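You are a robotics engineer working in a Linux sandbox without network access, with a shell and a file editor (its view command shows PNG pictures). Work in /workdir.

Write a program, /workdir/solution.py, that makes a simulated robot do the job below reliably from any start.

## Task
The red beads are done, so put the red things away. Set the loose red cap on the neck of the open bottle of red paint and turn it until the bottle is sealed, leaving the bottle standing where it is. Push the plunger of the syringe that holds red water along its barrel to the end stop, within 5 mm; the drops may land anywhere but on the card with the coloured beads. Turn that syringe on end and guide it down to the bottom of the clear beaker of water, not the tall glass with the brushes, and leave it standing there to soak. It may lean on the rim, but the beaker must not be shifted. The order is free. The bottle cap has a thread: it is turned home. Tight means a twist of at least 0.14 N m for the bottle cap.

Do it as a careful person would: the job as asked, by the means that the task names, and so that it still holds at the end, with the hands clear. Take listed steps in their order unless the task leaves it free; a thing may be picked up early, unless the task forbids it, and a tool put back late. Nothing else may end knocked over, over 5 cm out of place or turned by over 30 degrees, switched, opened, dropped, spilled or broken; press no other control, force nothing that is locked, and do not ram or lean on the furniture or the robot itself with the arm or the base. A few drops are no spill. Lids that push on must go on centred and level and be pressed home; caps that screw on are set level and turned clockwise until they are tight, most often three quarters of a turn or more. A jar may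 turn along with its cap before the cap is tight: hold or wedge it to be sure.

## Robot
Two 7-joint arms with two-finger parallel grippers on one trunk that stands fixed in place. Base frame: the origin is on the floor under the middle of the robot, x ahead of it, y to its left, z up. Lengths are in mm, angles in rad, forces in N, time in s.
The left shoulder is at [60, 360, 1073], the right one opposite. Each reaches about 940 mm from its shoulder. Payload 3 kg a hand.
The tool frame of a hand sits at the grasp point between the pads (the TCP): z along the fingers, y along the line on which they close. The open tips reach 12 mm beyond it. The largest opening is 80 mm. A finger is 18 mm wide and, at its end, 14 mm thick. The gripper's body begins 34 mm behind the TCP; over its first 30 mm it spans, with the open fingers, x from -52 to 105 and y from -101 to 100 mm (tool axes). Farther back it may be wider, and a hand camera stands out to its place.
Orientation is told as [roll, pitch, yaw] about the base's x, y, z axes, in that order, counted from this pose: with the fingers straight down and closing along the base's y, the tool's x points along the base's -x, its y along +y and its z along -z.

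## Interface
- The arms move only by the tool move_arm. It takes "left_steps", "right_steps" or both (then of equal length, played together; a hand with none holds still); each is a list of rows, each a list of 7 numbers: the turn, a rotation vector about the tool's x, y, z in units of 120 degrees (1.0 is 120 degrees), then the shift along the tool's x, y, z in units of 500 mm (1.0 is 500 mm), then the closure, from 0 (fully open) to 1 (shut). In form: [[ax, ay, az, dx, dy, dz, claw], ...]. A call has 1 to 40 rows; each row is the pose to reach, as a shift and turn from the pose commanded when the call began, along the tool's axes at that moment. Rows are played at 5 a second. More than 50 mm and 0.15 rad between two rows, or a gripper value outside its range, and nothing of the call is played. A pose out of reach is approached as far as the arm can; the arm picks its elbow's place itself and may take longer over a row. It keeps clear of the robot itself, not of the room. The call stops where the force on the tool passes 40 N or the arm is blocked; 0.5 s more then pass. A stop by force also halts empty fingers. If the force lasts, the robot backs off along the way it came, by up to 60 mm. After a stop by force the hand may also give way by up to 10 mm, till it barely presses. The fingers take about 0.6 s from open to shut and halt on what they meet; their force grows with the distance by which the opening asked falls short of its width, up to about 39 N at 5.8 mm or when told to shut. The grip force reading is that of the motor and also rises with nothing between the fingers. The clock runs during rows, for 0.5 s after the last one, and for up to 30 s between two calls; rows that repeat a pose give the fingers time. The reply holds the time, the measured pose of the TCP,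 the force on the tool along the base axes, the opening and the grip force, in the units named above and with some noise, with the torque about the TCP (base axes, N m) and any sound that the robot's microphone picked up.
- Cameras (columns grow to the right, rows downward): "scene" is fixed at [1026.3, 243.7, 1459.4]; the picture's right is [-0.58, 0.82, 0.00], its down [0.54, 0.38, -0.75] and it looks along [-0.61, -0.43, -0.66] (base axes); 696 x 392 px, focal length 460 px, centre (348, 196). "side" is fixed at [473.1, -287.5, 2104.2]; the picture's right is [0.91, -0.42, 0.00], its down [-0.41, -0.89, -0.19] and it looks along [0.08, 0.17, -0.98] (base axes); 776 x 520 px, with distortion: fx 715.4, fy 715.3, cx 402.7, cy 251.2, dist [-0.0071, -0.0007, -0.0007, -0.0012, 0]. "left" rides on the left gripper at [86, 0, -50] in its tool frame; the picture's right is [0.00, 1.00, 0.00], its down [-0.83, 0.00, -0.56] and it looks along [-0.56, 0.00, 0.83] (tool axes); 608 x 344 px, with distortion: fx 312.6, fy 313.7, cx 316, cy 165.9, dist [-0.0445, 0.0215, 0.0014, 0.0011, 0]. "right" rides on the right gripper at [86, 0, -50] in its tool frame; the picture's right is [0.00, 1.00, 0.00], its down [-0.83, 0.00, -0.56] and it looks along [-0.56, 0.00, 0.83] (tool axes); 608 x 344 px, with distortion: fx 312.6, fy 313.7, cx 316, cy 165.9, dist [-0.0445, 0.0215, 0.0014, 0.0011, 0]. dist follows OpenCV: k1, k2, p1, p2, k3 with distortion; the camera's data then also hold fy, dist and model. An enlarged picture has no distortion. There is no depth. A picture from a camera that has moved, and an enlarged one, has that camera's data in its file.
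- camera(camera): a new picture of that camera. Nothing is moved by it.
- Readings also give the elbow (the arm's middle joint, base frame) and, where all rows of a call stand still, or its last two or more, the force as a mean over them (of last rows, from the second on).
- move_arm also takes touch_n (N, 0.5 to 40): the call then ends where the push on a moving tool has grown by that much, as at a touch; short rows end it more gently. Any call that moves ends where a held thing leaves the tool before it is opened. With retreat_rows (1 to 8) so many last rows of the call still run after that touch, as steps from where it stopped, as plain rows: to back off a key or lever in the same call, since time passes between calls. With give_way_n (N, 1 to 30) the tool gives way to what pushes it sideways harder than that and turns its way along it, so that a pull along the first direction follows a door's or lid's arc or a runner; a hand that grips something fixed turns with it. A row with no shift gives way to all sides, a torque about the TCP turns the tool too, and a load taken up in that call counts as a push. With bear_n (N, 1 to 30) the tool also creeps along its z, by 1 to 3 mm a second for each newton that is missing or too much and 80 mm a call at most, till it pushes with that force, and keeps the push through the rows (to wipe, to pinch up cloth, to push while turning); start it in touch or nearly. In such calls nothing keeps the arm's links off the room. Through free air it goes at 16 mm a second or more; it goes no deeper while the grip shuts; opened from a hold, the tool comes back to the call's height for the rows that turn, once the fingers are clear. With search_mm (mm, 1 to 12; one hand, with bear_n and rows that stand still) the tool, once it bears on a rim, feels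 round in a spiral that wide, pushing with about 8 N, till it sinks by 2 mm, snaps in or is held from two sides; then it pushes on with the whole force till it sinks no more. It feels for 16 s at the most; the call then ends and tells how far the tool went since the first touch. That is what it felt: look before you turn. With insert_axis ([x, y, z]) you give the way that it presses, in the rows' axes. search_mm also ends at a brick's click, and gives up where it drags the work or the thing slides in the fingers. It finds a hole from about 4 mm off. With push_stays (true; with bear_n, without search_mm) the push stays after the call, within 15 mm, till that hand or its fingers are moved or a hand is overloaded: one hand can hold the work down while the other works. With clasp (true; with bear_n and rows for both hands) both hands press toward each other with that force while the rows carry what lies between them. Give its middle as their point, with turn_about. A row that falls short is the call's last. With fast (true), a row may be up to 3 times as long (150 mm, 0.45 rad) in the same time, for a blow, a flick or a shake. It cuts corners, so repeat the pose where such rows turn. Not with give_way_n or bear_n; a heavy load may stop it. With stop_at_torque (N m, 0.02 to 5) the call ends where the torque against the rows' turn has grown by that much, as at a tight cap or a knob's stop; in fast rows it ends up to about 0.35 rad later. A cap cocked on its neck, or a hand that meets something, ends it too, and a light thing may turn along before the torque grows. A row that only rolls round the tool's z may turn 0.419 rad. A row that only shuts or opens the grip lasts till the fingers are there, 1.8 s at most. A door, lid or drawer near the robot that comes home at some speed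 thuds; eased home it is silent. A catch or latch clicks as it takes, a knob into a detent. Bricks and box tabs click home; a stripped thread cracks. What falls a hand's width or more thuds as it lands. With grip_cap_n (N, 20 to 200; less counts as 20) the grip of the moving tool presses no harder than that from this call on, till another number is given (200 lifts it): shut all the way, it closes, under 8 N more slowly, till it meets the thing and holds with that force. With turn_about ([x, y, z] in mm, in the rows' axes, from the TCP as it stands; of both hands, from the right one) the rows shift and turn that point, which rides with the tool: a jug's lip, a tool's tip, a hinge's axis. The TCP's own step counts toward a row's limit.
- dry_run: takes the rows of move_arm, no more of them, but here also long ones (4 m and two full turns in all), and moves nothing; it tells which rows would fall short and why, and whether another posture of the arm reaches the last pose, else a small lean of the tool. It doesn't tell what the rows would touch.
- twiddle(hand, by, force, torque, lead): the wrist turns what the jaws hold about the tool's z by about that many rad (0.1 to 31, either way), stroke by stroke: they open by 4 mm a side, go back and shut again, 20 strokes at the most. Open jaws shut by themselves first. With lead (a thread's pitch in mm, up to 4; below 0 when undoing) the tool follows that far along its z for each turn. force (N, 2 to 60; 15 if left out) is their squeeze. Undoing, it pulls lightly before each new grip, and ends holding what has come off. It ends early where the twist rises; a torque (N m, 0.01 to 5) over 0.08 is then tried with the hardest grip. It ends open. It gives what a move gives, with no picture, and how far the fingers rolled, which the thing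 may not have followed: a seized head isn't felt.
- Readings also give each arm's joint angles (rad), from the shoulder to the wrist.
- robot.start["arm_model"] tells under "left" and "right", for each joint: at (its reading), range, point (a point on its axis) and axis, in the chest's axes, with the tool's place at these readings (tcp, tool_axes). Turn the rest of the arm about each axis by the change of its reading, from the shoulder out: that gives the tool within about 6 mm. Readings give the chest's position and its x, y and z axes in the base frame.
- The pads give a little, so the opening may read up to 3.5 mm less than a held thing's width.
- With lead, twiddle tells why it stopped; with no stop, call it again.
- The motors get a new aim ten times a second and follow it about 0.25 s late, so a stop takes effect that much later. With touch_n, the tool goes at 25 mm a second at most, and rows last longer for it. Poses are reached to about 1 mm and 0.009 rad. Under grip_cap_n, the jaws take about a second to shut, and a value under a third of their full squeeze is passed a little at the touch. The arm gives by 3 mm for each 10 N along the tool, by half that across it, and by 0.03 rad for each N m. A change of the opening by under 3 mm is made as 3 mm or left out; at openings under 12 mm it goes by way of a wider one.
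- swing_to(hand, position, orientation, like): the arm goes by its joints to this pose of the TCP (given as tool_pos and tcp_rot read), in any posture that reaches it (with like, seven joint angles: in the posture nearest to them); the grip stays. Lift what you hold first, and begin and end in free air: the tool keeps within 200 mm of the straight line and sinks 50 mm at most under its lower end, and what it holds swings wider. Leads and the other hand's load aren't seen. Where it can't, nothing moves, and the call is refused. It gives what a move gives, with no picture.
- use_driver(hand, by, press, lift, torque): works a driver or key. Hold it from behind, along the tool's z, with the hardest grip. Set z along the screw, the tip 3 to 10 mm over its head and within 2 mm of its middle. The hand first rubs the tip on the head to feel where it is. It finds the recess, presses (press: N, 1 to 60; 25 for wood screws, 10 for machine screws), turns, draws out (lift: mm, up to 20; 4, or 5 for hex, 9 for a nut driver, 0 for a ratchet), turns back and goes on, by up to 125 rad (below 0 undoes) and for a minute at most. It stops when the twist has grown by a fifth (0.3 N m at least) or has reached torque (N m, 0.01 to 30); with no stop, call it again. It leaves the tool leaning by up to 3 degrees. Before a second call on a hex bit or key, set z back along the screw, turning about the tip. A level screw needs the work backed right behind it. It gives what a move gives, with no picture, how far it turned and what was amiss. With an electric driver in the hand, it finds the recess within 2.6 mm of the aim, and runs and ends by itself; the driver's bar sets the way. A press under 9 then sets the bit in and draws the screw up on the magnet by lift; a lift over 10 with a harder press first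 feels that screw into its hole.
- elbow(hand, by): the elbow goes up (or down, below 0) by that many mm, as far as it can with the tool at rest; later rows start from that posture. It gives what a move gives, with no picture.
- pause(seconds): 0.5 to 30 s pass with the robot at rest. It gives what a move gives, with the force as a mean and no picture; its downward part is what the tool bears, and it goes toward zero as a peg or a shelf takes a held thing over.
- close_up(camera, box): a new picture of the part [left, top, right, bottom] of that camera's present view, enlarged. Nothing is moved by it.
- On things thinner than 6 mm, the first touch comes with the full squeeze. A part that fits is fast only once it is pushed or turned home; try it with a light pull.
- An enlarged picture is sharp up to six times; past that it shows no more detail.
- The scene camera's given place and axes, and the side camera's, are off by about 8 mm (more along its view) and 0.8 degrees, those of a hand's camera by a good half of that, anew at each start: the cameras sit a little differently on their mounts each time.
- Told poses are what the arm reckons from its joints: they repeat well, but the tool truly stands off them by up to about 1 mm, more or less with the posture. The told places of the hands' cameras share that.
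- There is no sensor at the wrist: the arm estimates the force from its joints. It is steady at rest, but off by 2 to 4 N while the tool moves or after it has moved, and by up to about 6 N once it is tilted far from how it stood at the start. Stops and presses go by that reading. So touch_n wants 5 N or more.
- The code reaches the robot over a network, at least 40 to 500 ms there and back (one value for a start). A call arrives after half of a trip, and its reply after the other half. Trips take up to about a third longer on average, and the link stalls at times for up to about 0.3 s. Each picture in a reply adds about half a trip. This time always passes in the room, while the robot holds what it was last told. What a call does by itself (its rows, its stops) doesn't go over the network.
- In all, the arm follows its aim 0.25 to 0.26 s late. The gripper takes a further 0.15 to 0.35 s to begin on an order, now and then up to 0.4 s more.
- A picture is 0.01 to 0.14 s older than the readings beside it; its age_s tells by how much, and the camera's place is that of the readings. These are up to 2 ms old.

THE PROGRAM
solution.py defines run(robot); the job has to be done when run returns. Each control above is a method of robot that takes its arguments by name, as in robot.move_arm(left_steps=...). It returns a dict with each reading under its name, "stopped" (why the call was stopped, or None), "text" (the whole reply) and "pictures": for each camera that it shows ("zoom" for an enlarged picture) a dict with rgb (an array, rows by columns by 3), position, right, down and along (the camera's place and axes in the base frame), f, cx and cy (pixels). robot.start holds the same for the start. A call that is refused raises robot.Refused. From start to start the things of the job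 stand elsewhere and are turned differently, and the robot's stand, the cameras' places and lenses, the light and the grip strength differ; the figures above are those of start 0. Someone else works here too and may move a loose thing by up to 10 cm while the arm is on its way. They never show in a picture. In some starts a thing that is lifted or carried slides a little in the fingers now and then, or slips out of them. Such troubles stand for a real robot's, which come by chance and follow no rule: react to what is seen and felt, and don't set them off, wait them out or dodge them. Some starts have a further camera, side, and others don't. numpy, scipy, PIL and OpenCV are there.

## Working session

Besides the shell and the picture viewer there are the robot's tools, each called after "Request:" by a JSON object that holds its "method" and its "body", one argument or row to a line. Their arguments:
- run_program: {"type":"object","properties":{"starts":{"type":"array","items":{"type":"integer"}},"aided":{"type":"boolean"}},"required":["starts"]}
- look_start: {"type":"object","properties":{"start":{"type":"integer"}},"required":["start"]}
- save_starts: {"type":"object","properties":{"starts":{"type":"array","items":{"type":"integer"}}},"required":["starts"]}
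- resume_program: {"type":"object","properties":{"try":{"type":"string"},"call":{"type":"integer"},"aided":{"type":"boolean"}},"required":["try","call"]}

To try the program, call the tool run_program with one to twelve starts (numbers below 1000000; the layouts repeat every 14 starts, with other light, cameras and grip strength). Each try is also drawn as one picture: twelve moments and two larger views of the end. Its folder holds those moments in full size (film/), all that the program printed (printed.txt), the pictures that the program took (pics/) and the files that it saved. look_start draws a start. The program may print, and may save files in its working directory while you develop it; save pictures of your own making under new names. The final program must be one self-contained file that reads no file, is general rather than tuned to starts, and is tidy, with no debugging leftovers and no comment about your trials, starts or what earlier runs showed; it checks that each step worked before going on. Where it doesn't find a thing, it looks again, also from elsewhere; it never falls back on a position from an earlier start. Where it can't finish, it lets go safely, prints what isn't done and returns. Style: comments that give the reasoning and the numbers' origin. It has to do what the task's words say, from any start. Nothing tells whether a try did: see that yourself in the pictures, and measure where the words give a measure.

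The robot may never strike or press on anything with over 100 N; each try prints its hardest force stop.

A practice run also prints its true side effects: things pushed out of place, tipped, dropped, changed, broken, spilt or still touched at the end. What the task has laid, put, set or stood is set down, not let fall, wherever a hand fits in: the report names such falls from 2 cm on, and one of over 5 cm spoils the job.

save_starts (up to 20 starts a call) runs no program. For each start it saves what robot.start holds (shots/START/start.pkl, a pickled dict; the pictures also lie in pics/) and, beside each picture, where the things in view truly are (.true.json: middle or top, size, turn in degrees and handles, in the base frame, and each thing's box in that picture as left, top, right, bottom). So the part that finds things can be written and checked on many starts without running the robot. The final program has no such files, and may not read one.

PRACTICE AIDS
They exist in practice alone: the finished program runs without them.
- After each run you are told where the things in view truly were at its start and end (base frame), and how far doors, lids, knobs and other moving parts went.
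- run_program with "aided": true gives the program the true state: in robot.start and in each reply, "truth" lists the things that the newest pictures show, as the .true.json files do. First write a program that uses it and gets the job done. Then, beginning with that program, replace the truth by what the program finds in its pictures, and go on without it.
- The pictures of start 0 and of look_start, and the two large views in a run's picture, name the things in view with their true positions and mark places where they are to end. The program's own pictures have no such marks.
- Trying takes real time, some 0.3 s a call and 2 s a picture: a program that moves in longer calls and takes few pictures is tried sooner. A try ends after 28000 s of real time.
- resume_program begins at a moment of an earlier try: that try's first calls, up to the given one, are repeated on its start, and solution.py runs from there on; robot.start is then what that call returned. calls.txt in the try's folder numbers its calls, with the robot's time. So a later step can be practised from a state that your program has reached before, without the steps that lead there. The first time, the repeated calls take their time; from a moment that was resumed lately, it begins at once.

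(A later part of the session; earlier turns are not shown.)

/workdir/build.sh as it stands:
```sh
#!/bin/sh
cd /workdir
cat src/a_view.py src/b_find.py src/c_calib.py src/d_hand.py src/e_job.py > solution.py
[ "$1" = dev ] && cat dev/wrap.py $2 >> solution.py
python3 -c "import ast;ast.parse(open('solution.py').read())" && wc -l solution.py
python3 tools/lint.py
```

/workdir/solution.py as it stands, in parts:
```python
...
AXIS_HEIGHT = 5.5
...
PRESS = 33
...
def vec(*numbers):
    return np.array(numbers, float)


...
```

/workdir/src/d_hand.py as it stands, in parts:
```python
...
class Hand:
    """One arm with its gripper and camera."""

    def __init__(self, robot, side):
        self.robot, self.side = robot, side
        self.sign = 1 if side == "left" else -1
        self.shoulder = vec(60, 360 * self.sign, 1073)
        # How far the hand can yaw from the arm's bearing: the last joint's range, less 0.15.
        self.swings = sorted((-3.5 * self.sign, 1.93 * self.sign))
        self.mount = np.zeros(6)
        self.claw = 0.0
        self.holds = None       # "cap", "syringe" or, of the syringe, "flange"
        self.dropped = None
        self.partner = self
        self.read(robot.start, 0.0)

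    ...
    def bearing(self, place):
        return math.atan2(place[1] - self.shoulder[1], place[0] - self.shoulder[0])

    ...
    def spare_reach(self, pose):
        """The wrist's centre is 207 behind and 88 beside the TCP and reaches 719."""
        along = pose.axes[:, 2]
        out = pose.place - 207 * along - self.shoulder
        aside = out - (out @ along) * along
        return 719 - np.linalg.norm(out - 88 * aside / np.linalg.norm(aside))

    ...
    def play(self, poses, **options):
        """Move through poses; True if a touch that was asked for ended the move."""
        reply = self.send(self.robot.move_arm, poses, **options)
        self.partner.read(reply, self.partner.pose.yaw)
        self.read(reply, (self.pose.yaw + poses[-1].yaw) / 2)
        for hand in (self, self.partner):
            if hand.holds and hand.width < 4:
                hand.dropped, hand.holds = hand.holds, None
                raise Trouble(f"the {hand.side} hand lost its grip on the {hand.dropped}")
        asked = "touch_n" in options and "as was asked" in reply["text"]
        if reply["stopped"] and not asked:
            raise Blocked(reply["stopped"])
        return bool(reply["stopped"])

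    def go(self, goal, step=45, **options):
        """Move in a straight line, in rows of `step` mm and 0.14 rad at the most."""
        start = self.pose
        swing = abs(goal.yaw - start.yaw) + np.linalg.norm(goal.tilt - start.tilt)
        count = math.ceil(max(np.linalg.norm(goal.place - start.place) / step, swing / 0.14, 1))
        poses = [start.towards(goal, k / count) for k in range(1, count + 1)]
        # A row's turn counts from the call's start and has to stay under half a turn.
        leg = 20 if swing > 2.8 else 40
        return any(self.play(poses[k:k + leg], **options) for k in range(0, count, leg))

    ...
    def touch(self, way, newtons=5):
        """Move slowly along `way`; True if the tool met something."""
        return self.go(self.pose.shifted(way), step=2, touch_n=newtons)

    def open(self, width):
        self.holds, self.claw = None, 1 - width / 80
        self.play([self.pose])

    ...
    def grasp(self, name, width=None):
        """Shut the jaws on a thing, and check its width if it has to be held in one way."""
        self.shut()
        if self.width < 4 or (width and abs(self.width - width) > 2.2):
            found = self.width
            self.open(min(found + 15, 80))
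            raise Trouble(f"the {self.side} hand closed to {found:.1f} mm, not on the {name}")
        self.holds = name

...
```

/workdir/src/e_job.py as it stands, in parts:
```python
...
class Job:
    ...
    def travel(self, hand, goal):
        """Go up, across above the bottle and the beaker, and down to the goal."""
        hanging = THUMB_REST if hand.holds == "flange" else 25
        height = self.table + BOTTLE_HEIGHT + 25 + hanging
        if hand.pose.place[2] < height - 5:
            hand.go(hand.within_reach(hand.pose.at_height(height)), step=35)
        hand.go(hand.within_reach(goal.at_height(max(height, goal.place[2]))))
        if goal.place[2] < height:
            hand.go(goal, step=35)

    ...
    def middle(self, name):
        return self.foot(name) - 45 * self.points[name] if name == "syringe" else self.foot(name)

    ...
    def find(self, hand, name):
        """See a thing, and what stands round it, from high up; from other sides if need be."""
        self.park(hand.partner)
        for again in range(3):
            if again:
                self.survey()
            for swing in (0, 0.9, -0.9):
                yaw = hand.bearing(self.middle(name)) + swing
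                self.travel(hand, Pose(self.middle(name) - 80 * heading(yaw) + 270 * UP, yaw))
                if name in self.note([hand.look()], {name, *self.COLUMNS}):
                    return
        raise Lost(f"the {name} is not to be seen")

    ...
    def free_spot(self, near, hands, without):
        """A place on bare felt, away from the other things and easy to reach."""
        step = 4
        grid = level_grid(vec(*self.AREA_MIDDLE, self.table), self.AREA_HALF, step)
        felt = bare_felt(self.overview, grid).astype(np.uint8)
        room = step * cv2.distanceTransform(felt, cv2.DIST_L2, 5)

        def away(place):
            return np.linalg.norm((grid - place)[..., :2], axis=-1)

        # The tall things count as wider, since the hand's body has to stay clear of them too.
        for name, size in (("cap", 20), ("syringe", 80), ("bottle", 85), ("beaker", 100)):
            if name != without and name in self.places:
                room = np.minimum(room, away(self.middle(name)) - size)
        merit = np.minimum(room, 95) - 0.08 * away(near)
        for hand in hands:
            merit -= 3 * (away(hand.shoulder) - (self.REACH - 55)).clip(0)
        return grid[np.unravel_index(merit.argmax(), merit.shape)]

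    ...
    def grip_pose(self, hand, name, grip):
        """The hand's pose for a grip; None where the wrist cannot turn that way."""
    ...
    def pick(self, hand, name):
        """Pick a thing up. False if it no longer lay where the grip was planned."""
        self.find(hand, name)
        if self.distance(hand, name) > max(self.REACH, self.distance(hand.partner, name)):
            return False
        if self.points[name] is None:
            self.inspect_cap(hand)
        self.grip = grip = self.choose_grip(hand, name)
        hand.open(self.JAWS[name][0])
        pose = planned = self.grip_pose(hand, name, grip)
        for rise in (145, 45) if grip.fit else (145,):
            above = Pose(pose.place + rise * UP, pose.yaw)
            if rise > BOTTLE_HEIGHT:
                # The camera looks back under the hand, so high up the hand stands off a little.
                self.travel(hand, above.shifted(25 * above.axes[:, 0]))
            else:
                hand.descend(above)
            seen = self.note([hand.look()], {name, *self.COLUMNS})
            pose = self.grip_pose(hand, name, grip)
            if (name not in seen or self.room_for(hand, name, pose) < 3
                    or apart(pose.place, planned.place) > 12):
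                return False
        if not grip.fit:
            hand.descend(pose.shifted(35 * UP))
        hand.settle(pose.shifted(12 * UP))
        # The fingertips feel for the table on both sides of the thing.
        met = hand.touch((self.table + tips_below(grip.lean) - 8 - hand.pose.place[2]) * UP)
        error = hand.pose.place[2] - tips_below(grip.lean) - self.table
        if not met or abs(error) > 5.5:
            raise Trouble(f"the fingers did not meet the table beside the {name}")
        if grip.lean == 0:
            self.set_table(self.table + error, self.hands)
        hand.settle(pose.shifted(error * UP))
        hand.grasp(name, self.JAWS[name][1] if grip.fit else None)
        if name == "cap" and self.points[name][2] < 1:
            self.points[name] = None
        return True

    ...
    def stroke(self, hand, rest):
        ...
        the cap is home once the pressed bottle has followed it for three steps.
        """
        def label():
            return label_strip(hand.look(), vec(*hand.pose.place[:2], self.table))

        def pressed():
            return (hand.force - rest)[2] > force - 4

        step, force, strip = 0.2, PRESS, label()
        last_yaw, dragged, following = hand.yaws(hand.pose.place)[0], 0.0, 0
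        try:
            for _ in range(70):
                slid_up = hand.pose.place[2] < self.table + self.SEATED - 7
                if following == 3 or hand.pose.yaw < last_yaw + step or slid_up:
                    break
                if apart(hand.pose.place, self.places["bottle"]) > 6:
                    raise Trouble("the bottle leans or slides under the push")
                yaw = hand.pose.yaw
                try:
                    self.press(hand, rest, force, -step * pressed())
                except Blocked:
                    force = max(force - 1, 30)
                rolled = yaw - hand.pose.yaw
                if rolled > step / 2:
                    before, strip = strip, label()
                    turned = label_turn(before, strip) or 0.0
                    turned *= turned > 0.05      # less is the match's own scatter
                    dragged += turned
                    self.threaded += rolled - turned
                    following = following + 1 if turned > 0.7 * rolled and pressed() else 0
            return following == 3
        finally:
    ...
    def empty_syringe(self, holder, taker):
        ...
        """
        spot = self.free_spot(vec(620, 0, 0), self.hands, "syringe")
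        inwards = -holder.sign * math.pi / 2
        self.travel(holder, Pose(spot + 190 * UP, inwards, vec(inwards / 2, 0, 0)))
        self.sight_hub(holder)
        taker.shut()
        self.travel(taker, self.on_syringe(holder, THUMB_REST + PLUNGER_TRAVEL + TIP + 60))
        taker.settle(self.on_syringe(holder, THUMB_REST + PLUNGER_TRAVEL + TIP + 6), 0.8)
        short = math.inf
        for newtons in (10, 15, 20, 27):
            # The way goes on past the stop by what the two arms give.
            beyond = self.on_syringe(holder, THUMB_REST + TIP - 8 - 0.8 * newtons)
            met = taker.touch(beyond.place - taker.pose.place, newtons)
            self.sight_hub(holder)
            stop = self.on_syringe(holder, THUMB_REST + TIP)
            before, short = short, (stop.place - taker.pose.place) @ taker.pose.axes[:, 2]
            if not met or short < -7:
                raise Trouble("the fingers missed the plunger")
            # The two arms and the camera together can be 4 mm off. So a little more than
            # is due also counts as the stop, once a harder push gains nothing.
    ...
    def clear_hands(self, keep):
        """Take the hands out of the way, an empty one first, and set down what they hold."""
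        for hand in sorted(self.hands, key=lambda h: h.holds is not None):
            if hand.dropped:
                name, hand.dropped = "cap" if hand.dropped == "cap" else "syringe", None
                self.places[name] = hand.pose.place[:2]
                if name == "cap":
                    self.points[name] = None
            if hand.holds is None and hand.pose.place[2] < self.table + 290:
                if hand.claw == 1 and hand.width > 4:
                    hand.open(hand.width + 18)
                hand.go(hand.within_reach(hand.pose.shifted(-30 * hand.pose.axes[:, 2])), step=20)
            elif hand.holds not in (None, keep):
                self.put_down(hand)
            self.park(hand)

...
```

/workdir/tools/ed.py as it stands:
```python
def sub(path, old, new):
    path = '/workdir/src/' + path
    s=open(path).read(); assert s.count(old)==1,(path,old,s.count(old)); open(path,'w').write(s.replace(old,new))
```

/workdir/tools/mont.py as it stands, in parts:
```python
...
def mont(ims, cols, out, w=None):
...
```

```bash
cd /workdir; PYTHONPATH=tools python3 - <<'E'
from ed import sub
f='d_hand.py'
sub(f,'''        self.shoulder = vec(60, 360 * self.sign, 1073)
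''','''        self.shoulder = vec(60, 360 * self.sign, 1073)      # from the robot's description
''')
sub(f,'''        """The wrist's centre is 207 behind and 88 beside the TCP and reaches 719."""
''','''        """By the arm's model the wrist is 207 behind and 88 beside the TCP and reaches 719."""
''')
sub(f,'''        """Move in a straight line, in rows of `step` mm and 0.14 rad at the most."""
''','''        """Move in a straight line, in rows under the robot's limits of 50 mm and 0.15 rad."""
''')
sub(f,'''        """Move slowly along `way`; True if the tool met something."""
''','''        """Move slowly along `way`; True if the tool met something. Under 5 N is friction."""
''')
sub(f,'''        for hand in (self, self.partner):
            if hand.holds and hand.width < 4:
''','''        for hand in (self, self.partner):
            if hand.holds and hand.width < self.EMPTY:
''')
sub(f,'''        if self.width < 4 or (width and abs(self.width - width) > 2.2):
''','''        if self.width < self.EMPTY or (width and abs(self.width - width) > 2.2):
''')
sub(f,'''    """One arm with its gripper and camera."""
''','''    """One arm with its gripper and camera."""

    EMPTY = 4       # shut jaws that read less hold nothing: the thinnest grip, the barrel, reads 9
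''')
f='e_job.py'
sub(f,'''if hand.claw == 1 and hand.width > 4:''','''if hand.claw == 1 and hand.width > hand.EMPTY:''')
sub(f,'''        """Go up, across above the bottle and the beaker, and down to the goal."""
''','''        """Go up, across with 25 mm to spare over the bottle, and down to the goal."""
''')
sub(f,'''                yaw = hand.bearing(self.middle(name)) + swing
''','''                yaw = hand.bearing(self.middle(name)) + swing
                # From there the picture takes in more than the 10 cm that a thing may be moved.
''')
sub(f,'''        merit = np.minimum(room, 95) - 0.08 * away(near)
''','''        # Room for half a drawn syringe is enough; then the nearer the better, but well in reach.
        merit = np.minimum(room, 95) - 0.08 * away(near)
''')
sub(f,'''        pose = planned = self.grip_pose(hand, name, grip)
''','''        pose = planned = self.grip_pose(hand, name, grip)
        # One look from above the bottle's height and, for a grip to work with, one from close by.
''')
sub(f,'''        if not met or abs(error) > 5.5:
''','''        if not met or abs(error) > AXIS_HEIGHT:     # more than that: they stand on something
''')
sub(f,'''        step, force, strip = 0.2, PRESS, label()
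''','''        # Steps of 0.2 rad keep the label's shift within what `label_turn` searches.
        step, force, strip = 0.2, PRESS, label()
''')
sub(f,'''                except Blocked:
                    force = max(force - 1, 30)
''','''                except Blocked:
                    # The push came to the robot's stop; 30 N still give 0.19 N m.
                    force = max(force - 1, 30)
''')
sub(f,'''        short = math.inf
        for newtons in (10, 15, 20, 27):
''','''        short = math.inf
        # No harder than it takes, since the push also drags the barrel through the fingers.
        for newtons in (10, 15, 20, 27):
''')
E
./build.sh; sed -n '/^class Job/,$p' solution.py | sed -n '195,420p'
```

```text
1408 solution.py
undefined set() set() unused set() long []
    def grip_pose(self, hand, name, grip):
        """The hand's pose for a grip; None where the wrist cannot turn that way."""
        points = self.points[name]
        height = cap_middle(points) if name == "cap" else AXIS_HEIGHT
        aim = self.foot(name) - grip.back * points + height * UP
        yaw = hand.wrist_yaw(aim, compass(points) + grip.yaw)
        if yaw is None:
            return None
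        pose = leaning(aim, yaw, grip.lean)
        # The thing lies 8 mm beyond the TCP, or as much more as keeps the tips off the table.
        depth = max(8, (tips_below(grip.lean) + 0.6 - height) / math.cos(grip.lean))
        return pose.shifted(-depth * pose.axes[:, 2])

    def room_for(self, hand, name, pose):
        """The hand's clearance in a pose, with the jaws open for that thing."""
        if pose is None or hand.spare_reach(pose) < 0:
            return -math.inf
        return hand_clearance(pose, self.JAWS[name][0], self.columns())

    def room_to_turn(self, station, angle):
        """Whether the syringe, turned about a station, is clear of the bottle and the beaker."""
        needle, behind = self.points["syringe"], np.linspace(0, THUMB_REST + PLUNGER_TRAVEL, 20)
        line = (self.foot("syringe") + (HUB - station) * needle
                + (station - behind)[:, None] * heading(compass(needle) + angle))
        return all(np.linalg.norm(line - foot, axis=1).min() > radius + 8
                   for foot, radius, _ in self.columns())

    def grips(self, name):
        leans = (0, 0.17, 0.3, 0.5, -0.3, -0.55, -0.75)     # any more and the hand meets the table
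        if name == "syringe":
            # To work with: by the barrel's back half, with the camera over the needle.
            # Jaws that close on it askew turn it their way, unless they lean far and ride over it.
            return [Grip(station - HUB, yaw + skew, lean, lean,
                         yaw > 0 and skew == lean == 0 and station >= 70)
                    for station, yaw, skew, lean
                    in product((86, 78, 70, 62, 54), (math.pi, 0), (0, 0.6, -0.6), leans)
                    if not skew or abs(lean) < 0.6 and self.room_to_turn(station, skew)]
        top, all_round = self.points["cap"][2], np.arange(0, math.tau, 0.1)
        grips = [Grip(0, yaw, lean, lean, top > 0 and lean == 0)
                 for yaw, lean in product(all_round, leans)]
        if top <= 0:
            # A fallen cap is tipped as far as the hand can lean, and settles by itself:
            # from its side on to its rim, from upside down on to its side.
            for release, side_yaw in ((-0.85, math.pi), (0.6, 0)):
                grips += [Grip(0, yaw, lean, release, False)
                          for yaw, lean in product(all_round if top else [side_yaw], leans)
                          if abs(release - lean) > 0.8]
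        return grips

    def choose_grip(self, hand, name):
        """The grip to work with if the hand has room for it; else one to move the thing by."""
        def merit(grip):
            pose = self.grip_pose(hand, name, grip)
            room = self.room_for(hand, name, pose)
            if room < 4:
                return -math.inf
            gain = 30 * (grip.fit and room > 8) + 40 * abs(grip.lean - grip.release)
            effort = 8 * abs(grip.lean) + abs(pose.yaw - hand.pose.yaw)
            return min(room, 22) + gain + grip.back / 20 - effort

        for grip in ranked(self.grips(name), merit):
            if hand.may_lean(self.grip_pose(hand, name, grip)):
                return grip
        raise Trouble(f"the {hand.side} hand has no room to grip the {name}")

    def pick(self, hand, name):
        """Pick a thing up. False if it no longer lay where the grip was planned."""
        self.find(hand, name)
        if self.distance(hand, name) > max(self.REACH, self.distance(hand.partner, name)):
            return False
        if self.points[name] is None:
            self.inspect_cap(hand)
        self.grip = grip = self.choose_grip(hand, name)
        hand.open(self.JAWS[name][0])
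        pose = planned = self.grip_pose(hand, name, grip)
        # One look from above the bottle's height and, for a grip to work with, one from close by.
        for rise in (145, 45) if grip.fit else (145,):
            above = Pose(pose.place + rise * UP, pose.yaw)
            if rise > BOTTLE_HEIGHT:
                # The camera looks back under the hand, so high up the hand stands off a little.
                self.travel(hand, above.shifted(25 * above.axes[:, 0]))
            else:
                hand.descend(above)
            seen = self.note([hand.look()], {name, *self.COLUMNS})
            pose = self.grip_pose(hand, name, grip)
            if (name not in seen or self.room_for(hand, name, pose) < 3
                    or apart(pose.place, planned.place) > 12):
                return False
        if not grip.fit:
            hand.descend(pose.shifted(35 * UP))
        hand.settle(pose.shifted(12 * UP))
        # The fingertips feel for the table on both sides of the thing.
        met = hand.touch((self.table + tips_below(grip.lean) - 8 - hand.pose.place[2]) * UP)
        error = hand.pose.place[2] - tips_below(grip.lean) - self.table
        if not met or abs(error) > AXIS_HEIGHT:     # more than that: they stand on something
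            raise Trouble(f"the fingers did not meet the table beside the {name}")
        if grip.lean == 0:
            self.set_table(self.table + error, self.hands)
        hand.settle(pose.shifted(error * UP))
        hand.grasp(name, self.JAWS[name][1] if grip.fit else None)
        if name == "cap" and self.points[name][2] < 1:
            self.points[name] = None
        return True

    def put_down(self, hand, *other_hands):
        """Set what the hand holds on a free spot, lying as it is best picked again."""
        held = hand.holds
        name = "cap" if held == "cap" else "syringe"
        lean = -1.1 if held == "flange" else self.grip.release
        spot = self.free_spot(self.middle(name), [hand, *other_hands], name)
        # The wrist has most room to lean sideways, and a syringe best lies across the table.
        best = hand.bearing(spot) - hand.sign * math.pi / 2
        if held == "syringe":
            best = hand.sign * math.pi / 2 - self.grip.yaw

        def merit(pose):
            room = self.room_for(hand, name, pose)
            return min(room, 30) - 8 * abs(math.remainder(pose.yaw - best, math.tau))

        # Should this fail, the next try is with the lean that the arm has managed before.
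        self.grip = self.grip._replace(release=self.grip.lean)
        poses = [leaning(spot + 20 * UP, yaw, lean) for yaw in np.linspace(*hand.yaws(spot), 40)]
        pose = next(filter(hand.may_lean, ranked(poses, merit)), None)
        if pose is None:
            raise Trouble(f"the {hand.side} hand has no way to set the {name} down")
        self.travel(hand, Pose(spot + 260 * UP, pose.yaw))
        above = pose.shifted((45 if held == "flange" else 20) * UP)
        hand.descend(above)
        hand.settle(above, 2)
        if not hand.touch(-45 * UP):
            raise Trouble(f"the {name} did not meet the table")
        self.places[name] = spot[:2]
        if name == "syringe":
            self.points[name] = heading(pose.yaw)
        hand.open(self.JAWS[held][0])
        hand.go(hand.pose.shifted(40 * UP), step=20)

    def take(self, hand, name):
        """Get a thing into the grip to work with, first moving it into the open if need be."""
        for _ in range(8):
            mover = min((hand, hand.partner), key=lambda h: max(self.distance(h, name), self.REACH))
            if self.pick(mover, name):
                if self.grip.fit and mover is hand:
                    return
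                self.put_down(mover, hand)
        raise Trouble(f"the {name} could not be taken")

    # ---- the cap

    def close_bottle(self):
        self.require("cap", "bottle")
        hand = min(self.hands, key=lambda h: max(self.distance(h, "bottle"),
                                                 min(self.distance(h, "cap"), self.REACH)))
        # The bottle comes first, since it trims the camera for gripping the cap in its middle.
        self.find(hand, "bottle")
        hand.open(self.JAWS["cap"][0])
        if all(seated_cap(view, self.foot("bottle")) is None for view in self.sight_neck(hand)):
            self.threaded = None
        elif self.threaded is None:
            self.pluck_cap(hand)
        if self.threaded is None:
            self.take(hand, "cap")
            rest = self.seat_cap(hand)
        else:
            rest = self.regrip(hand)
        self.tighten(hand, rest)
        self.leave_bottle(hand)
        print(f"The cap is tight after {math.degrees(self.threaded):.0f} degrees.")
        del self.undone["bottle"]

    def pluck_cap(self, hand):
        """Put a cap that has fallen on to the neck back on the table, unless it sits there well."""
        # The fingertips stay 2 mm above the rim, so that they cannot pinch the bottle.
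        grip = hand.pose.at_height(self.table + BOTTLE_HEIGHT + TIP + 2)
        hand.settle(grip)
        hand.grasp("cap")
        hand.holds = None
        hand.go(grip.shifted(8 * UP), step=4)
        standing, lifted = bottle_score(hand.look(), self.foot("bottle") + np.outer([0, 8], UP))
        if lifted > standing:
            # The bottle comes along, so the cap has caught the thread.
            hand.go(grip, step=4)
            self.ease_off(hand)
            self.threaded = 0.0
        else:
            hand.holds, self.grip, self.points["cap"] = "cap", Grip(0, 0, 0, 0, False), None
            self.put_down(hand)

    def sight_top(self, hand):
        """The place of the cap on the bottle. From one side the light may glare on it."""
        swing = math.copysign(0.9, np.mean(hand.yaws(hand.pose.place)) - hand.pose.yaw)
        for _ in range(3):
            top = seated_cap(hand.look(), self.foot("bottle"))
            if top is not None:
                return top
            hand.go(hand.pose._replace(yaw=hand.pose.yaw + swing))
        raise Trouble("the cap is not to be seen on the bottle")

    def leave_bottle(self, hand):
        """Lift the open hand off and see that the capped bottle stands still."""
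        round_cap = hand.pose
        for _ in range(3):
            hand.go(hand.within_reach(round_cap.at_height(self.table + self.OVER_NECK)), step=15)
            tops = [self.sight_top(hand) for _ in range(3)]
            if all(apart(*pair) < 1 for pair in combinations(tops, 2)):
                return
            hand.go(round_cap, step=15)
            self.ease_off(hand)

    def ease_off(self, hand):
        """Let go of the cap by way of a narrow gap.

        A bottle that is left a degree off its upright rolls round on its rim and wanders;
        between pads 1.5 mm away it comes to rest.
        """
        hand.open(2 * CAP_RADIUS + 3)
        hand.play([hand.pose] * 7)
        hand.open(self.JAWS["cap"][0])

    def sight_neck(self, hand):
        """Fix the bottle's place by two views of its neck, and end with the wrist wound back.

        This close, the calibration leaves the camera an error of up to 3 mm. Between opposite
        sides it changes its sign, so it cancels, and the mount is trimmed by it.
        """
        def over_neck(foot, unwound):
```

Request:
{"method": "run_program", "body": {
  "starts": [1008,1009,1010,1011,1012,1013,1014,1015,1016,1017,1018,1019]
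}}

```text
start 1008: the program ran to its end; ended at 374 s after 230 calls; force stops 0; side effects: none; picture: runs/030_start1008/film.png
truly, at the start (base frame, mm): bottle of red watercolour middle [626.0, -417.0, 815.0], turned 133.0 degrees; blue-hub syringe plunger middle [750.0, -44.0, 767.0], slid to 30.6 (shut 0.0, open 53.0); blue-hub syringe middle [750.0, -106.0, 765.0], turned 0.0 degrees; lab beaker middle [688.0, 85.0, 807.0], turned 160.0 degrees
truly, at the end (base frame, mm): bottle of red watercolour middle [624.0, -418.0, 815.0], turned 133.0 degrees; blue-hub syringe plunger middle [705.0, 78.0, 840.0], slid to 0.1 (shut 0.0, open 53.0); blue-hub syringe middle [690.0, 83.0, 812.0], turned -7.0 degrees; lab beaker middle [688.0, 85.0, 807.0], turned 160.0 degrees; bottle cap middle [624.0, -418.0, 866.0], turned 141.0 degrees
truly, parts that move: blue-hub syringe plunger slides from 0 (shut) to 53 (open) mm: 30.6 at the start, -0 to 30.6 on the way, 0.1 at the end; green-hub syringe plunger slides from 0 (shut) to 53 (open) mm: -0 at the start, -0 to -0 on the way, -0 at the end; yellow-hub syringe plunger slides from 0 (shut) to 53 (open) mm: 25.5 at the start, 25.5 to 25.5 on the way, 25.5 at the end
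Trouble: the right hand lost its grip on the cap.
The cap is tight after 260 degrees.
The plunger meets its stop +1.0 mm from where it is due.

start 1009: the program ran to its end; ended at 242 s after 174 calls; force stops 0; side effects: none; picture: runs/030_start1009/film.png
truly, at the start (base frame, mm): bottle of red watercolour middle [556.0, -128.0, 815.0], turned -175.0 degrees; blue-hub syringe plunger middle [700.0, -94.0, 767.0], slid to 30.6 (shut 0.0, open 53.0); blue-hub syringe middle [700.0, -156.0, 765.0], turned 0.0 degrees; lab beaker middle [615.0, 105.0, 807.0], turned 70.0 degrees; bottle cap middle [620.0, -250.0, 768.0], turned -90.0 degrees
truly, at the end (base frame, mm): bottle of red watercolour middle [555.0, -129.0, 815.0], turned 180.0 degrees; blue-hub syringe plunger middle [632.0, 112.0, 840.0], slid to -0.0 (shut 0.0, open 53.0); blue-hub syringe middle [616.0, 108.0, 812.0], turned 77.0 degrees; lab beaker middle [615.0, 105.0, 807.0], turned 70.0 degrees; bottle cap middle [555.0, -129.0, 866.0], turned -124.0 degrees
truly, parts that move: blue-hub syringe plunger slides from 0 (shut) to 53 (open) mm: 30.6 at the start, -0 to 30.6 on the way, -0 at the end; green-hub syringe plunger slides from 0 (shut) to 53 (open) mm: -0 at the start, -0 to -0 on the way, -0 at the end; yellow-hub syringe plunger slides from 0 (shut) to 53 (open) mm: 25.5 at the start, 25.5 to 25.5 on the way, 25.5 at the end
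The cap is tight after 267 degrees.
The plunger meets its stop +1.7 mm from where it is due.

start 1010: the program ran to its end; ended at 304 s after 209 calls; force stops 0; side effects: none; picture: runs/030_start1010/film.png
truly, at the start (base frame, mm): bottle of red watercolour middle [789.0, -104.0, 815.0], turned 125.0 degrees; blue-hub syringe plunger middle [700.0, -94.0, 767.0], slid to 30.6 (shut 0.0, open 53.0); blue-hub syringe middle [700.0, -156.0, 765.0], turned 0.0 degrees; lab beaker middle [729.0, 98.0, 807.0], turned -41.0 degrees; bottle cap middle [620.0, -250.0, 768.0], turned -90.0 degrees
truly, at the end (base frame, mm): bottle of red watercolour middle [789.0, -104.0, 815.0], turned 123.0 degrees; blue-hub syringe plunger middle [755.0, 94.0, 848.0], slid to -0.0 (shut 0.0, open 53.0); blue-hub syringe middle [746.0, 95.0, 818.0], turned -17.0 degrees; lab beaker middle [729.0, 98.0, 807.0], turned -41.0 degrees
truly, parts that move: blue-hub syringe plunger slides from 0 (shut) to 53 (open) mm: 30.6 at the start, -0 to 30.6 on the way, -0 at the end; green-hub syringe plunger slides from 0 (shut) to 53 (open) mm: -0 at the start, -0 to -0 on the way, -0 at the end; yellow-hub syringe plunger slides from 0 (shut) to 53 (open) mm: 25.5 at the start, 25.5 to 25.5 on the way, 25.5 at the end
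The cap is tight after 260 degrees.
The plunger meets its stop -0.5 mm from where it is due.

start 1011: the program ran to its end; ended at 204 s after 183 calls; force stops 0; side effects: none; picture: runs/030_start1011/film.png
truly, at the start (base frame, mm): bottle of red watercolour middle [550.0, -338.0, 815.0], turned -95.0 degrees; blue-hub syringe plunger middle [650.0, -44.0, 767.0], slid to 30.6 (shut 0.0, open 53.0); blue-hub syringe middle [650.0, -106.0, 765.0], turned 0.0 degrees; lab beaker middle [637.0, 237.0, 807.0], turned -156.0 degrees; bottle cap middle [570.0, -200.0, 768.0], turned -90.0 degrees
truly, at the end (base frame, mm): bottle of red watercolour middle [550.0, -338.0, 815.0], turned -95.0 degrees; blue-hub syringe plunger middle [656.0, 222.0, 848.0], slid to -0.0 (shut 0.0, open 53.0); blue-hub syringe middle [648.0, 226.0, 818.0], turned -13.0 degrees; lab beaker middle [637.0, 237.0, 807.0], turned -156.0 degrees; bottle cap middle [550.0, -338.0, 866.0], turned -176.0 degrees
truly, parts that move: blue-hub syringe plunger slides from 0 (shut) to 53 (open) mm: 30.6 at the start, -0 to 30.6 on the way, -0 at the end; green-hub syringe plunger slides from 0 (shut) to 53 (open) mm: -0 at the start, -0 to -0 on the way, -0 at the end; yellow-hub syringe plunger slides from 0 (shut) to 53 (open) mm: 25.5 at the start, 25.5 to 25.5 on the way, 25.5 at the end
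The cap is tight after 261 degrees.
The plunger meets its stop -0.4 mm from where it is due.

start 1012: the program ran to its end; ended at 209 s after 185 calls; force stops 0; side effects: none; picture: runs/030_start1012/film.png
truly, at the start (base frame, mm): bottle of red watercolour middle [790.0, -318.0, 815.0], turned 109.0 degrees; blue-hub syringe plunger middle [750.0, 6.0, 767.0], slid to 30.6 (shut 0.0, open 53.0); blue-hub syringe middle [750.0, -56.0, 765.0], turned 0.0 degrees; lab beaker middle [772.0, 360.0, 807.0], turned -81.0 degrees; bottle cap middle [670.0, -150.0, 768.0], turned -90.0 degrees
truly, at the end (base frame, mm): bottle of red watercolour middle [790.0, -319.0, 815.0], turned 105.0 degrees; blue-hub syringe plunger middle [795.0, 367.0, 848.0], slid to -0.0 (shut 0.0, open 53.0); blue-hub syringe middle [786.0, 364.0, 818.0], turned 0.0 degrees; lab beaker middle [772.0, 360.0, 807.0], turned -81.0 degrees; bottle cap middle [790.0, -319.0, 866.0], turned -168.0 degrees
truly, parts that move: blue-hub syringe plunger slides from 0 (shut) to 53 (open) mm: 30.6 at the start, -0 to 30.6 on the way, -0 at the end; green-hub syringe plunger slides from 0 (shut) to 53 (open) mm: -0 at the start, -0 to -0 on the way, -0 at the end; yellow-hub syringe plunger slides from 0 (shut) to 53 (open) mm: 25.5 at the start, 25.5 to 25.5 on the way, 25.5 at the end
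The cap is tight after 266 degrees.
The plunger meets its stop +0.5 mm from where it is due.

start 1013: the program ran to its end; ended at 243 s after 189 calls; force stops 0; side effects: none; picture: runs/030_start1013/film.png
truly, at the start (base frame, mm): bottle of red watercolour middle [724.0, -438.0, 815.0], turned 120.0 degrees; blue-hub syringe plunger middle [700.0, -44.0, 767.0], slid to 30.6 (shut 0.0, open 53.0); blue-hub syringe middle [700.0, -106.0, 765.0], turned 0.0 degrees; lab beaker middle [563.0, 18.0, 807.0], turned 94.0 degrees; bottle cap middle [620.0, -200.0, 768.0], turned -90.0 degrees
truly, at the end (base frame, mm): bottle of red watercolour middle [724.0, -440.0, 815.0], turned 116.0 degrees; blue-hub syringe plunger middle [553.0, -3.0, 849.0], slid to -0.0 (shut 0.0, open 53.0); blue-hub syringe middle [557.0, 4.0, 818.0], turned -34.0 degrees; lab beaker middle [563.0, 18.0, 807.0], turned 94.0 degrees; bottle cap middle [724.0, -440.0, 866.0], turned -177.0 degrees
truly, parts that move: blue-hub syringe plunger slides from 0 (shut) to 53 (open) mm: 30.6 at the start, -0 to 30.6 on the way, -0 at the end; green-hub syringe plunger slides from 0 (shut) to 53 (open) mm: -0 at the start, -0 to -0 on the way, -0 at the end; yellow-hub syringe plunger slides from 0 (shut) to 53 (open) mm: 25.5 at the start, 25.5 to 25.5 on the way, 25.5 at the end
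The cap is tight after 265 degrees.
The plunger meets its stop -0.4 mm from where it is due.

start 1014: the program ran to its end; ended at 213 s after 187 calls; force stops 0; side effects: none; picture: runs/030_start1014/film.png
truly, at the start (base frame, mm): bottle of red watercolour middle [785.0, -408.0, 815.0], turned -171.0 degrees; blue-hub syringe plunger middle [750.0, -44.0, 767.0], slid to 30.6 (shut 0.0, open 53.0); blue-hub syringe middle [750.0, -106.0, 765.0], turned 0.0 degrees; lab beaker middle [799.0, 225.0, 807.0], turned 148.0 degrees; bottle cap middle [670.0, -200.0, 768.0], turned -90.0 degrees
truly, at the end (base frame, mm): bottle of red watercolour middle [786.0, -408.0, 815.0], turned -173.0 degrees; blue-hub syringe plunger middle [811.0, 246.0, 848.0], slid to -0.0 (shut 0.0, open 53.0); blue-hub syringe middle [807.0, 239.0, 818.0], turned -9.0 degrees; lab beaker middle [799.0, 225.0, 807.0], turned 148.0 degrees; bottle cap middle [786.0, -408.0, 866.0], turned -173.0 degrees
truly, parts that move: blue-hub syringe plunger slides from 0 (shut) to 53 (open) mm: 30.6 at the start, -0 to 30.6 on the way, -0 at the end; green-hub syringe plunger slides from 0 (shut) to 53 (open) mm: -0 at the start, -0 to -0 on the way, -0 at the end; yellow-hub syringe plunger slides from 0 (shut) to 53 (open) mm: 25.5 at the start, 25.5 to 25.5 on the way, 25.5 at the end
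The cap is tight after 266 degrees.
The plunger meets its stop -0.1 mm from where it is due.

start 1015: the program ran to its end; ended at 254 s after 190 calls; force stops 0; side effects: none; picture: runs/030_start1015/film.png
truly, at the start (base frame, mm): bottle of red watercolour middle [563.0, -3.0, 815.0], turned 153.0 degrees; blue-hub syringe plunger middle [700.0, 6.0, 767.0], slid to 30.6 (shut 0.0, open 53.0); blue-hub syringe middle [700.0, -56.0, 765.0], turned 0.0 degrees; lab beaker middle [645.0, 124.0, 807.0], turned 66.0 degrees; bottle cap middle [620.0, -150.0, 768.0], turned -90.0 degrees; green-hub syringe middle [819.0, -244.0, 765.0], turned 176.0 degrees; green-hub syringe plunger middle [817.0, -276.0, 766.0], slid to -0.0 (shut 0.0, open 53.0)
truly, at the end (base frame, mm): bottle of red watercolour middle [562.0, -1.0, 815.0], turned 150.0 degrees; blue-hub syringe plunger middle [660.0, 135.0, 840.0], slid to -0.0 (shut 0.0, open 53.0); blue-hub syringe middle [647.0, 126.0, 812.0], turned 58.0 degrees; lab beaker middle [645.0, 124.0, 807.0], turned 66.0 degrees
truly, parts that move: blue-hub syringe plunger slides from 0 (shut) to 53 (open) mm: 30.6 at the start, -0 to 30.6 on the way, -0 at the end; green-hub syringe plunger slides from 0 (shut) to 53 (open) mm: -0 at the start, -0 to -0 on the way, -0 at the end; yellow-hub syringe plunger slides from 0 (shut) to 53 (open) mm: 25.5 at the start, 25.5 to 25.5 on the way, 25.5 at the end
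The cap is tight after 264 degrees.
The plunger meets its stop +0.4 mm from where it is due.

start 1016: the program ran to its end; ended at 204 s after 182 calls; force stops 0; side effects: none; picture: runs/030_start1016/film.png
truly, at the start (base frame, mm): bottle of red watercolour middle [701.0, -327.0, 815.0], turned -67.0 degrees; blue-hub syringe plunger middle [700.0, -94.0, 767.0], slid to 30.6 (shut 0.0, open 53.0); blue-hub syringe middle [700.0, -156.0, 765.0], turned 0.0 degrees; lab beaker middle [665.0, 218.0, 807.0], turned -66.0 degrees; bottle cap middle [620.0, -250.0, 768.0], turned -90.0 degrees
truly, at the end (base frame, mm): bottle of red watercolour middle [703.0, -327.0, 815.0], turned -67.0 degrees; blue-hub syringe plunger middle [687.0, 202.0, 849.0], slid to 0.0 (shut 0.0, open 53.0); blue-hub syringe middle [680.0, 206.0, 818.0], turned -14.0 degrees; lab beaker middle [665.0, 218.0, 807.0], turned -67.0 degrees; bottle cap middle [703.0, -327.0, 866.0], turned -117.0 degrees
truly, parts that move: blue-hub syringe plunger slides from 0 (shut) to 53 (open) mm: 30.6 at the start, -0 to 30.6 on the way, 0 at the end; green-hub syringe plunger slides from 0 (shut) to 53 (open) mm: -0 at the start, -0 to -0 on the way, -0 at the end; yellow-hub syringe plunger slides from 0 (shut) to 53 (open) mm: 25.5 at the start, 25.5 to 25.5 on the way, 25.5 at the end
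The cap is tight after 261 degrees.
The plunger meets its stop +0.6 mm from where it is due.

start 1017: the program ran to its end; ended at 360 s after 233 calls; force stops 0; side effects: none; picture: runs/030_start1017/film.png
truly, at the start (base frame, mm): bottle of red watercolour middle [640.0, -289.0, 815.0], turned -30.0 degrees; blue-hub syringe plunger middle [650.0, -94.0, 767.0], slid to 30.6 (shut 0.0, open 53.0); blue-hub syringe middle [650.0, -156.0, 765.0], turned 0.0 degrees; lab beaker middle [616.0, 133.0, 807.0], turned -80.0 degrees; bottle cap middle [570.0, -250.0, 768.0], turned -90.0 degrees; green-hub syringe middle [769.0, -344.0, 765.0], turned 176.0 degrees; green-hub syringe plunger middle [767.0, -376.0, 766.0], slid to -0.0 (shut 0.0, open 53.0)
truly, at the end (base frame, mm): bottle of red watercolour middle [641.0, -290.0, 815.0], turned -33.0 degrees; blue-hub syringe plunger middle [635.0, 147.0, 848.0], slid to -0.0 (shut 0.0, open 53.0); blue-hub syringe middle [629.0, 141.0, 818.0], turned -21.0 degrees; lab beaker middle [616.0, 133.0, 807.0], turned -80.0 degrees; bottle cap middle [641.0, -290.0, 866.0], turned -43.0 degrees
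truly, parts that move: blue-hub syringe plunger slides from 0 (shut) to 53 (open) mm: 30.6 at the start, -0 to 30.6 on the way, -0 at the end; green-hub syringe plunger slides from 0 (shut) to 53 (open) mm: -0 at the start, -0 to -0 on the way, -0 at the end; yellow-hub syringe plunger slides from 0 (shut) to 53 (open) mm: 25.5 at the start, 25.5 to 25.5 on the way, 25.5 at the end
Trouble: the right hand lost its grip on the cap.
The cap is tight after 264 degrees.
The plunger meets its stop +0.6 mm from where it is due.

start 1018: the program ran to its end; ended at 240 s after 182 calls; force stops 0; side effects: none; picture: runs/030_start1018/film.png
truly, at the start (base frame, mm): bottle of red watercolour middle [837.0, -151.0, 815.0], turned 1.0 degrees; blue-hub syringe plunger middle [650.0, -44.0, 767.0], slid to 30.6 (shut 0.0, open 53.0); blue-hub syringe middle [650.0, -106.0, 765.0], turned 0.0 degrees; lab beaker middle [600.0, 356.0, 807.0], turned 94.0 degrees; bottle cap middle [570.0, -200.0, 768.0], turned -90.0 degrees
truly, at the end (base frame, mm): bottle of red watercolour middle [838.0, -151.0, 815.0], turned -1.0 degrees; blue-hub syringe plunger middle [624.0, 358.0, 848.0], slid to -0.0 (shut 0.0, open 53.0); blue-hub syringe middle [615.0, 357.0, 818.0], turned -1.0 degrees; lab beaker middle [600.0, 356.0, 807.0], turned 94.0 degrees
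truly, parts that move: blue-hub syringe plunger slides from 0 (shut) to 53 (open) mm: 30.6 at the start, -0 to 30.6 on the way, -0 at the end; green-hub syringe plunger slides from 0 (shut) to 53 (open) mm: -0 at the start, -0 to -0 on the way, -0 at the end; yellow-hub syringe plunger slides from 0 (shut) to 53 (open) mm: 25.5 at the start, 25.5 to 25.5 on the way, 25.5 at the end
The cap is tight after 264 degrees.
The plunger meets its stop +0.7 mm from where it is due.

start 1019: the program ran to its end; ended at 219 s after 179 calls; force stops 0; side effects: none; picture: runs/030_start1019/film.png
truly, at the start (base frame, mm): bottle of red watercolour middle [598.0, -390.0, 815.0], turned -78.0 degrees; blue-hub syringe plunger middle [700.0, -44.0, 767.0], slid to 30.6 (shut 0.0, open 53.0); blue-hub syringe middle [700.0, -106.0, 765.0], turned 0.0 degrees; lab beaker middle [582.0, 117.0, 807.0], turned -20.0 degrees; bottle cap middle [620.0, -200.0, 768.0], turned -90.0 degrees
truly, at the end (base frame, mm): bottle of red watercolour middle [599.0, -391.0, 815.0], turned -83.0 degrees; blue-hub syringe plunger middle [600.0, 98.0, 848.0], slid to -0.0 (shut 0.0, open 53.0); blue-hub syringe middle [595.0, 105.0, 818.0], turned -26.0 degrees; lab beaker middle [582.0, 117.0, 807.0], turned -20.0 degrees; bottle cap middle [599.0, -391.0, 866.0], turned -175.0 degrees
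truly, parts that move: blue-hub syringe plunger slides from 0 (shut) to 53 (open) mm: 30.6 at the start, -0 to 30.6 on the way, -0 at the end; green-hub syringe plunger slides from 0 (shut) to 53 (open) mm: -0 at the start, -0 to -0 on the way, -0 at the end; yellow-hub syringe plunger slides from 0 (shut) to 53 (open) mm: 25.5 at the start, 25.5 to 25.5 on the way, 25.5 at the end
The cap is tight after 268 degrees.
The plunger meets its stop +0.3 mm from where it is due.
```

View /workdir/runs/030_start1010/film.png

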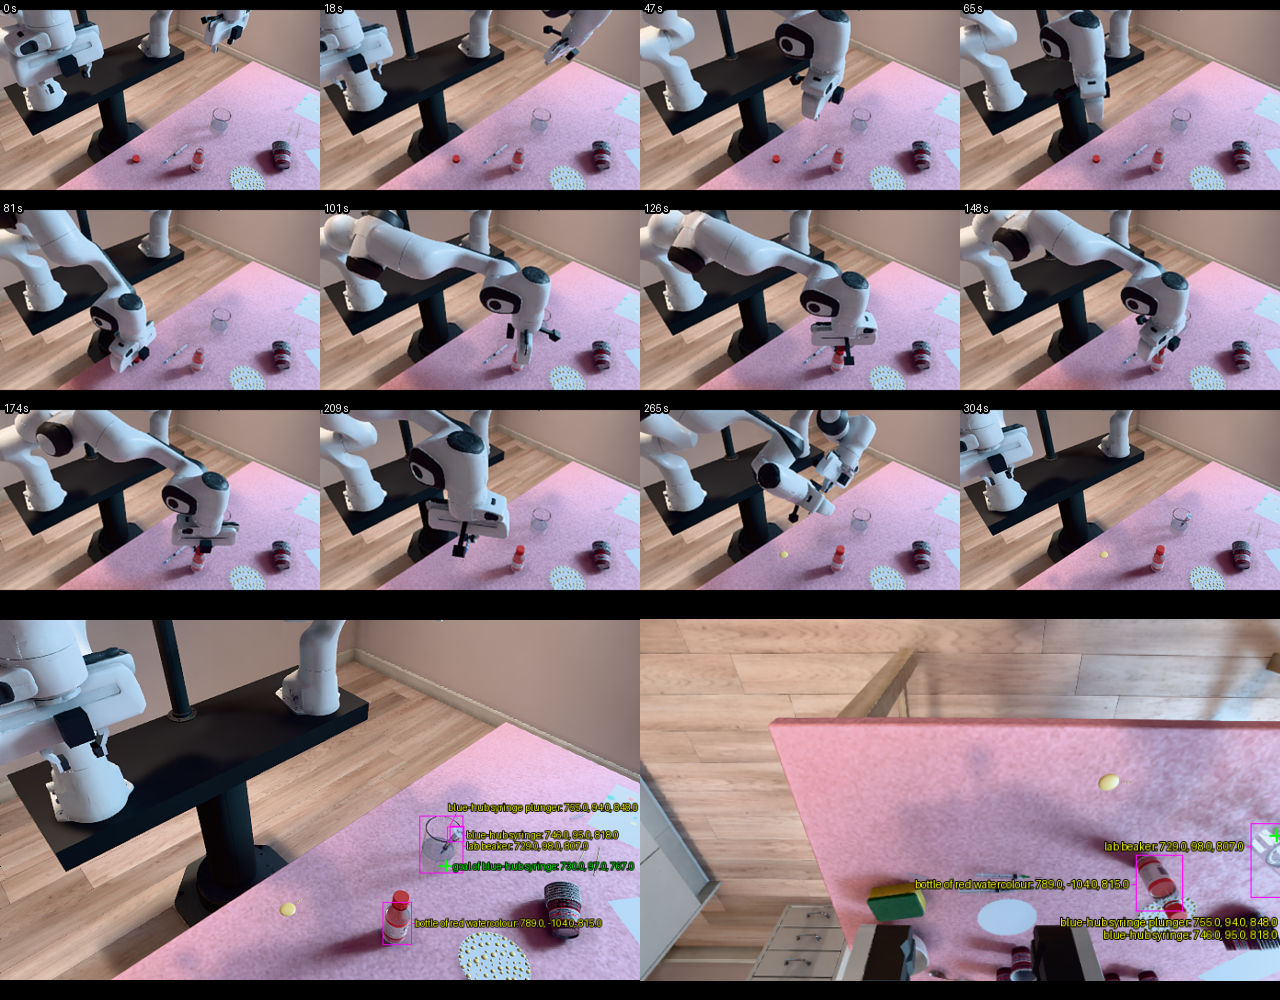

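```bash
cd /workdir; ls runs/030_start1010/film runs/030_start1010/pics | tr '\n' ' ' | cut -c1-1500
```

```text
runs/030_start1010/film: 00_0s.png 01_18s.png 02_47s.png 03_65s.png 04_81s.png 05_101s.png 06_126s.png 07_148s.png 08_174s.png 09_209s.png 10_265s.png 11_304s.png  runs/030_start1010/pics: 000_left.json 000_left.png 000_right.json 000_right.png 000_scene.json 000_scene.png 000_side.json 000_side.png 005_left.json 005_left.png 007_left.json 007_left.png 010_left.json 010_left.png 012_left.json 012_left.png 015_left.json 015_left.png 019_right.json 019_right.png 021_right.json 021_right.png 024_right.json 024_right.png 026_right.json 026_right.png 029_right.json 029_right.png 033_right.json 033_right.png 037_right.json 037_right.png 042_right.json 042_right.png 047_right.json 047_right.png 051_right.json 051_right.png 054_right.json 054_right.png 068_right.json 068_right.png 072_right.json 072_right.png 080_right.json 080_right.png 091_right.json 091_right.png 093_right.json 093_right.png 095_right.json 095_right.png 098_right.json 098_right.png 100_right.json 100_right.png 102_right.json 102_right.png 105_right.json 105_right.png 107_right.json 107_right.png 109_right.json 109_right.png 111_right.json 111_right.png 114_right.json 114_right.png 116_right.json 116_right.png 118_right.json 118_right.png 120_right.json 120_right.png 123_right.json 123_right.png 125_right.json 125_right.png 127_right.json 127_right.png 129_right.json 129_right.png 131_right.json 131_right.png 134_right.json 134_right.png 136_right.json 136_right.png 138_right.json 138_right.png 140_right.json 140_r
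```

```bash
cd /workdir; cat > tools/ends.py <<'E'
import sys,glob,numpy as np
sys.path.insert(0,'tools'); from mont import mont
from PIL import Image, ImageDraw
ims=[]
for r in sys.argv[1:]:
    im=Image.open(r+'/film.png').convert('RGB'); W,H=im.size
    im=im.crop((100,H-300,W,H)); ImageDraw.Draw(im).text((4,4),r[5:],fill=(255,255,0)); ims.append(np.array(im))
mont(ims,2,'view/a.png',w=2000)
E
python3 tools/ends.py runs/030_start10{08,09,11,12,13,14,15,16,17,18,19}
```

```text
(no output)
```

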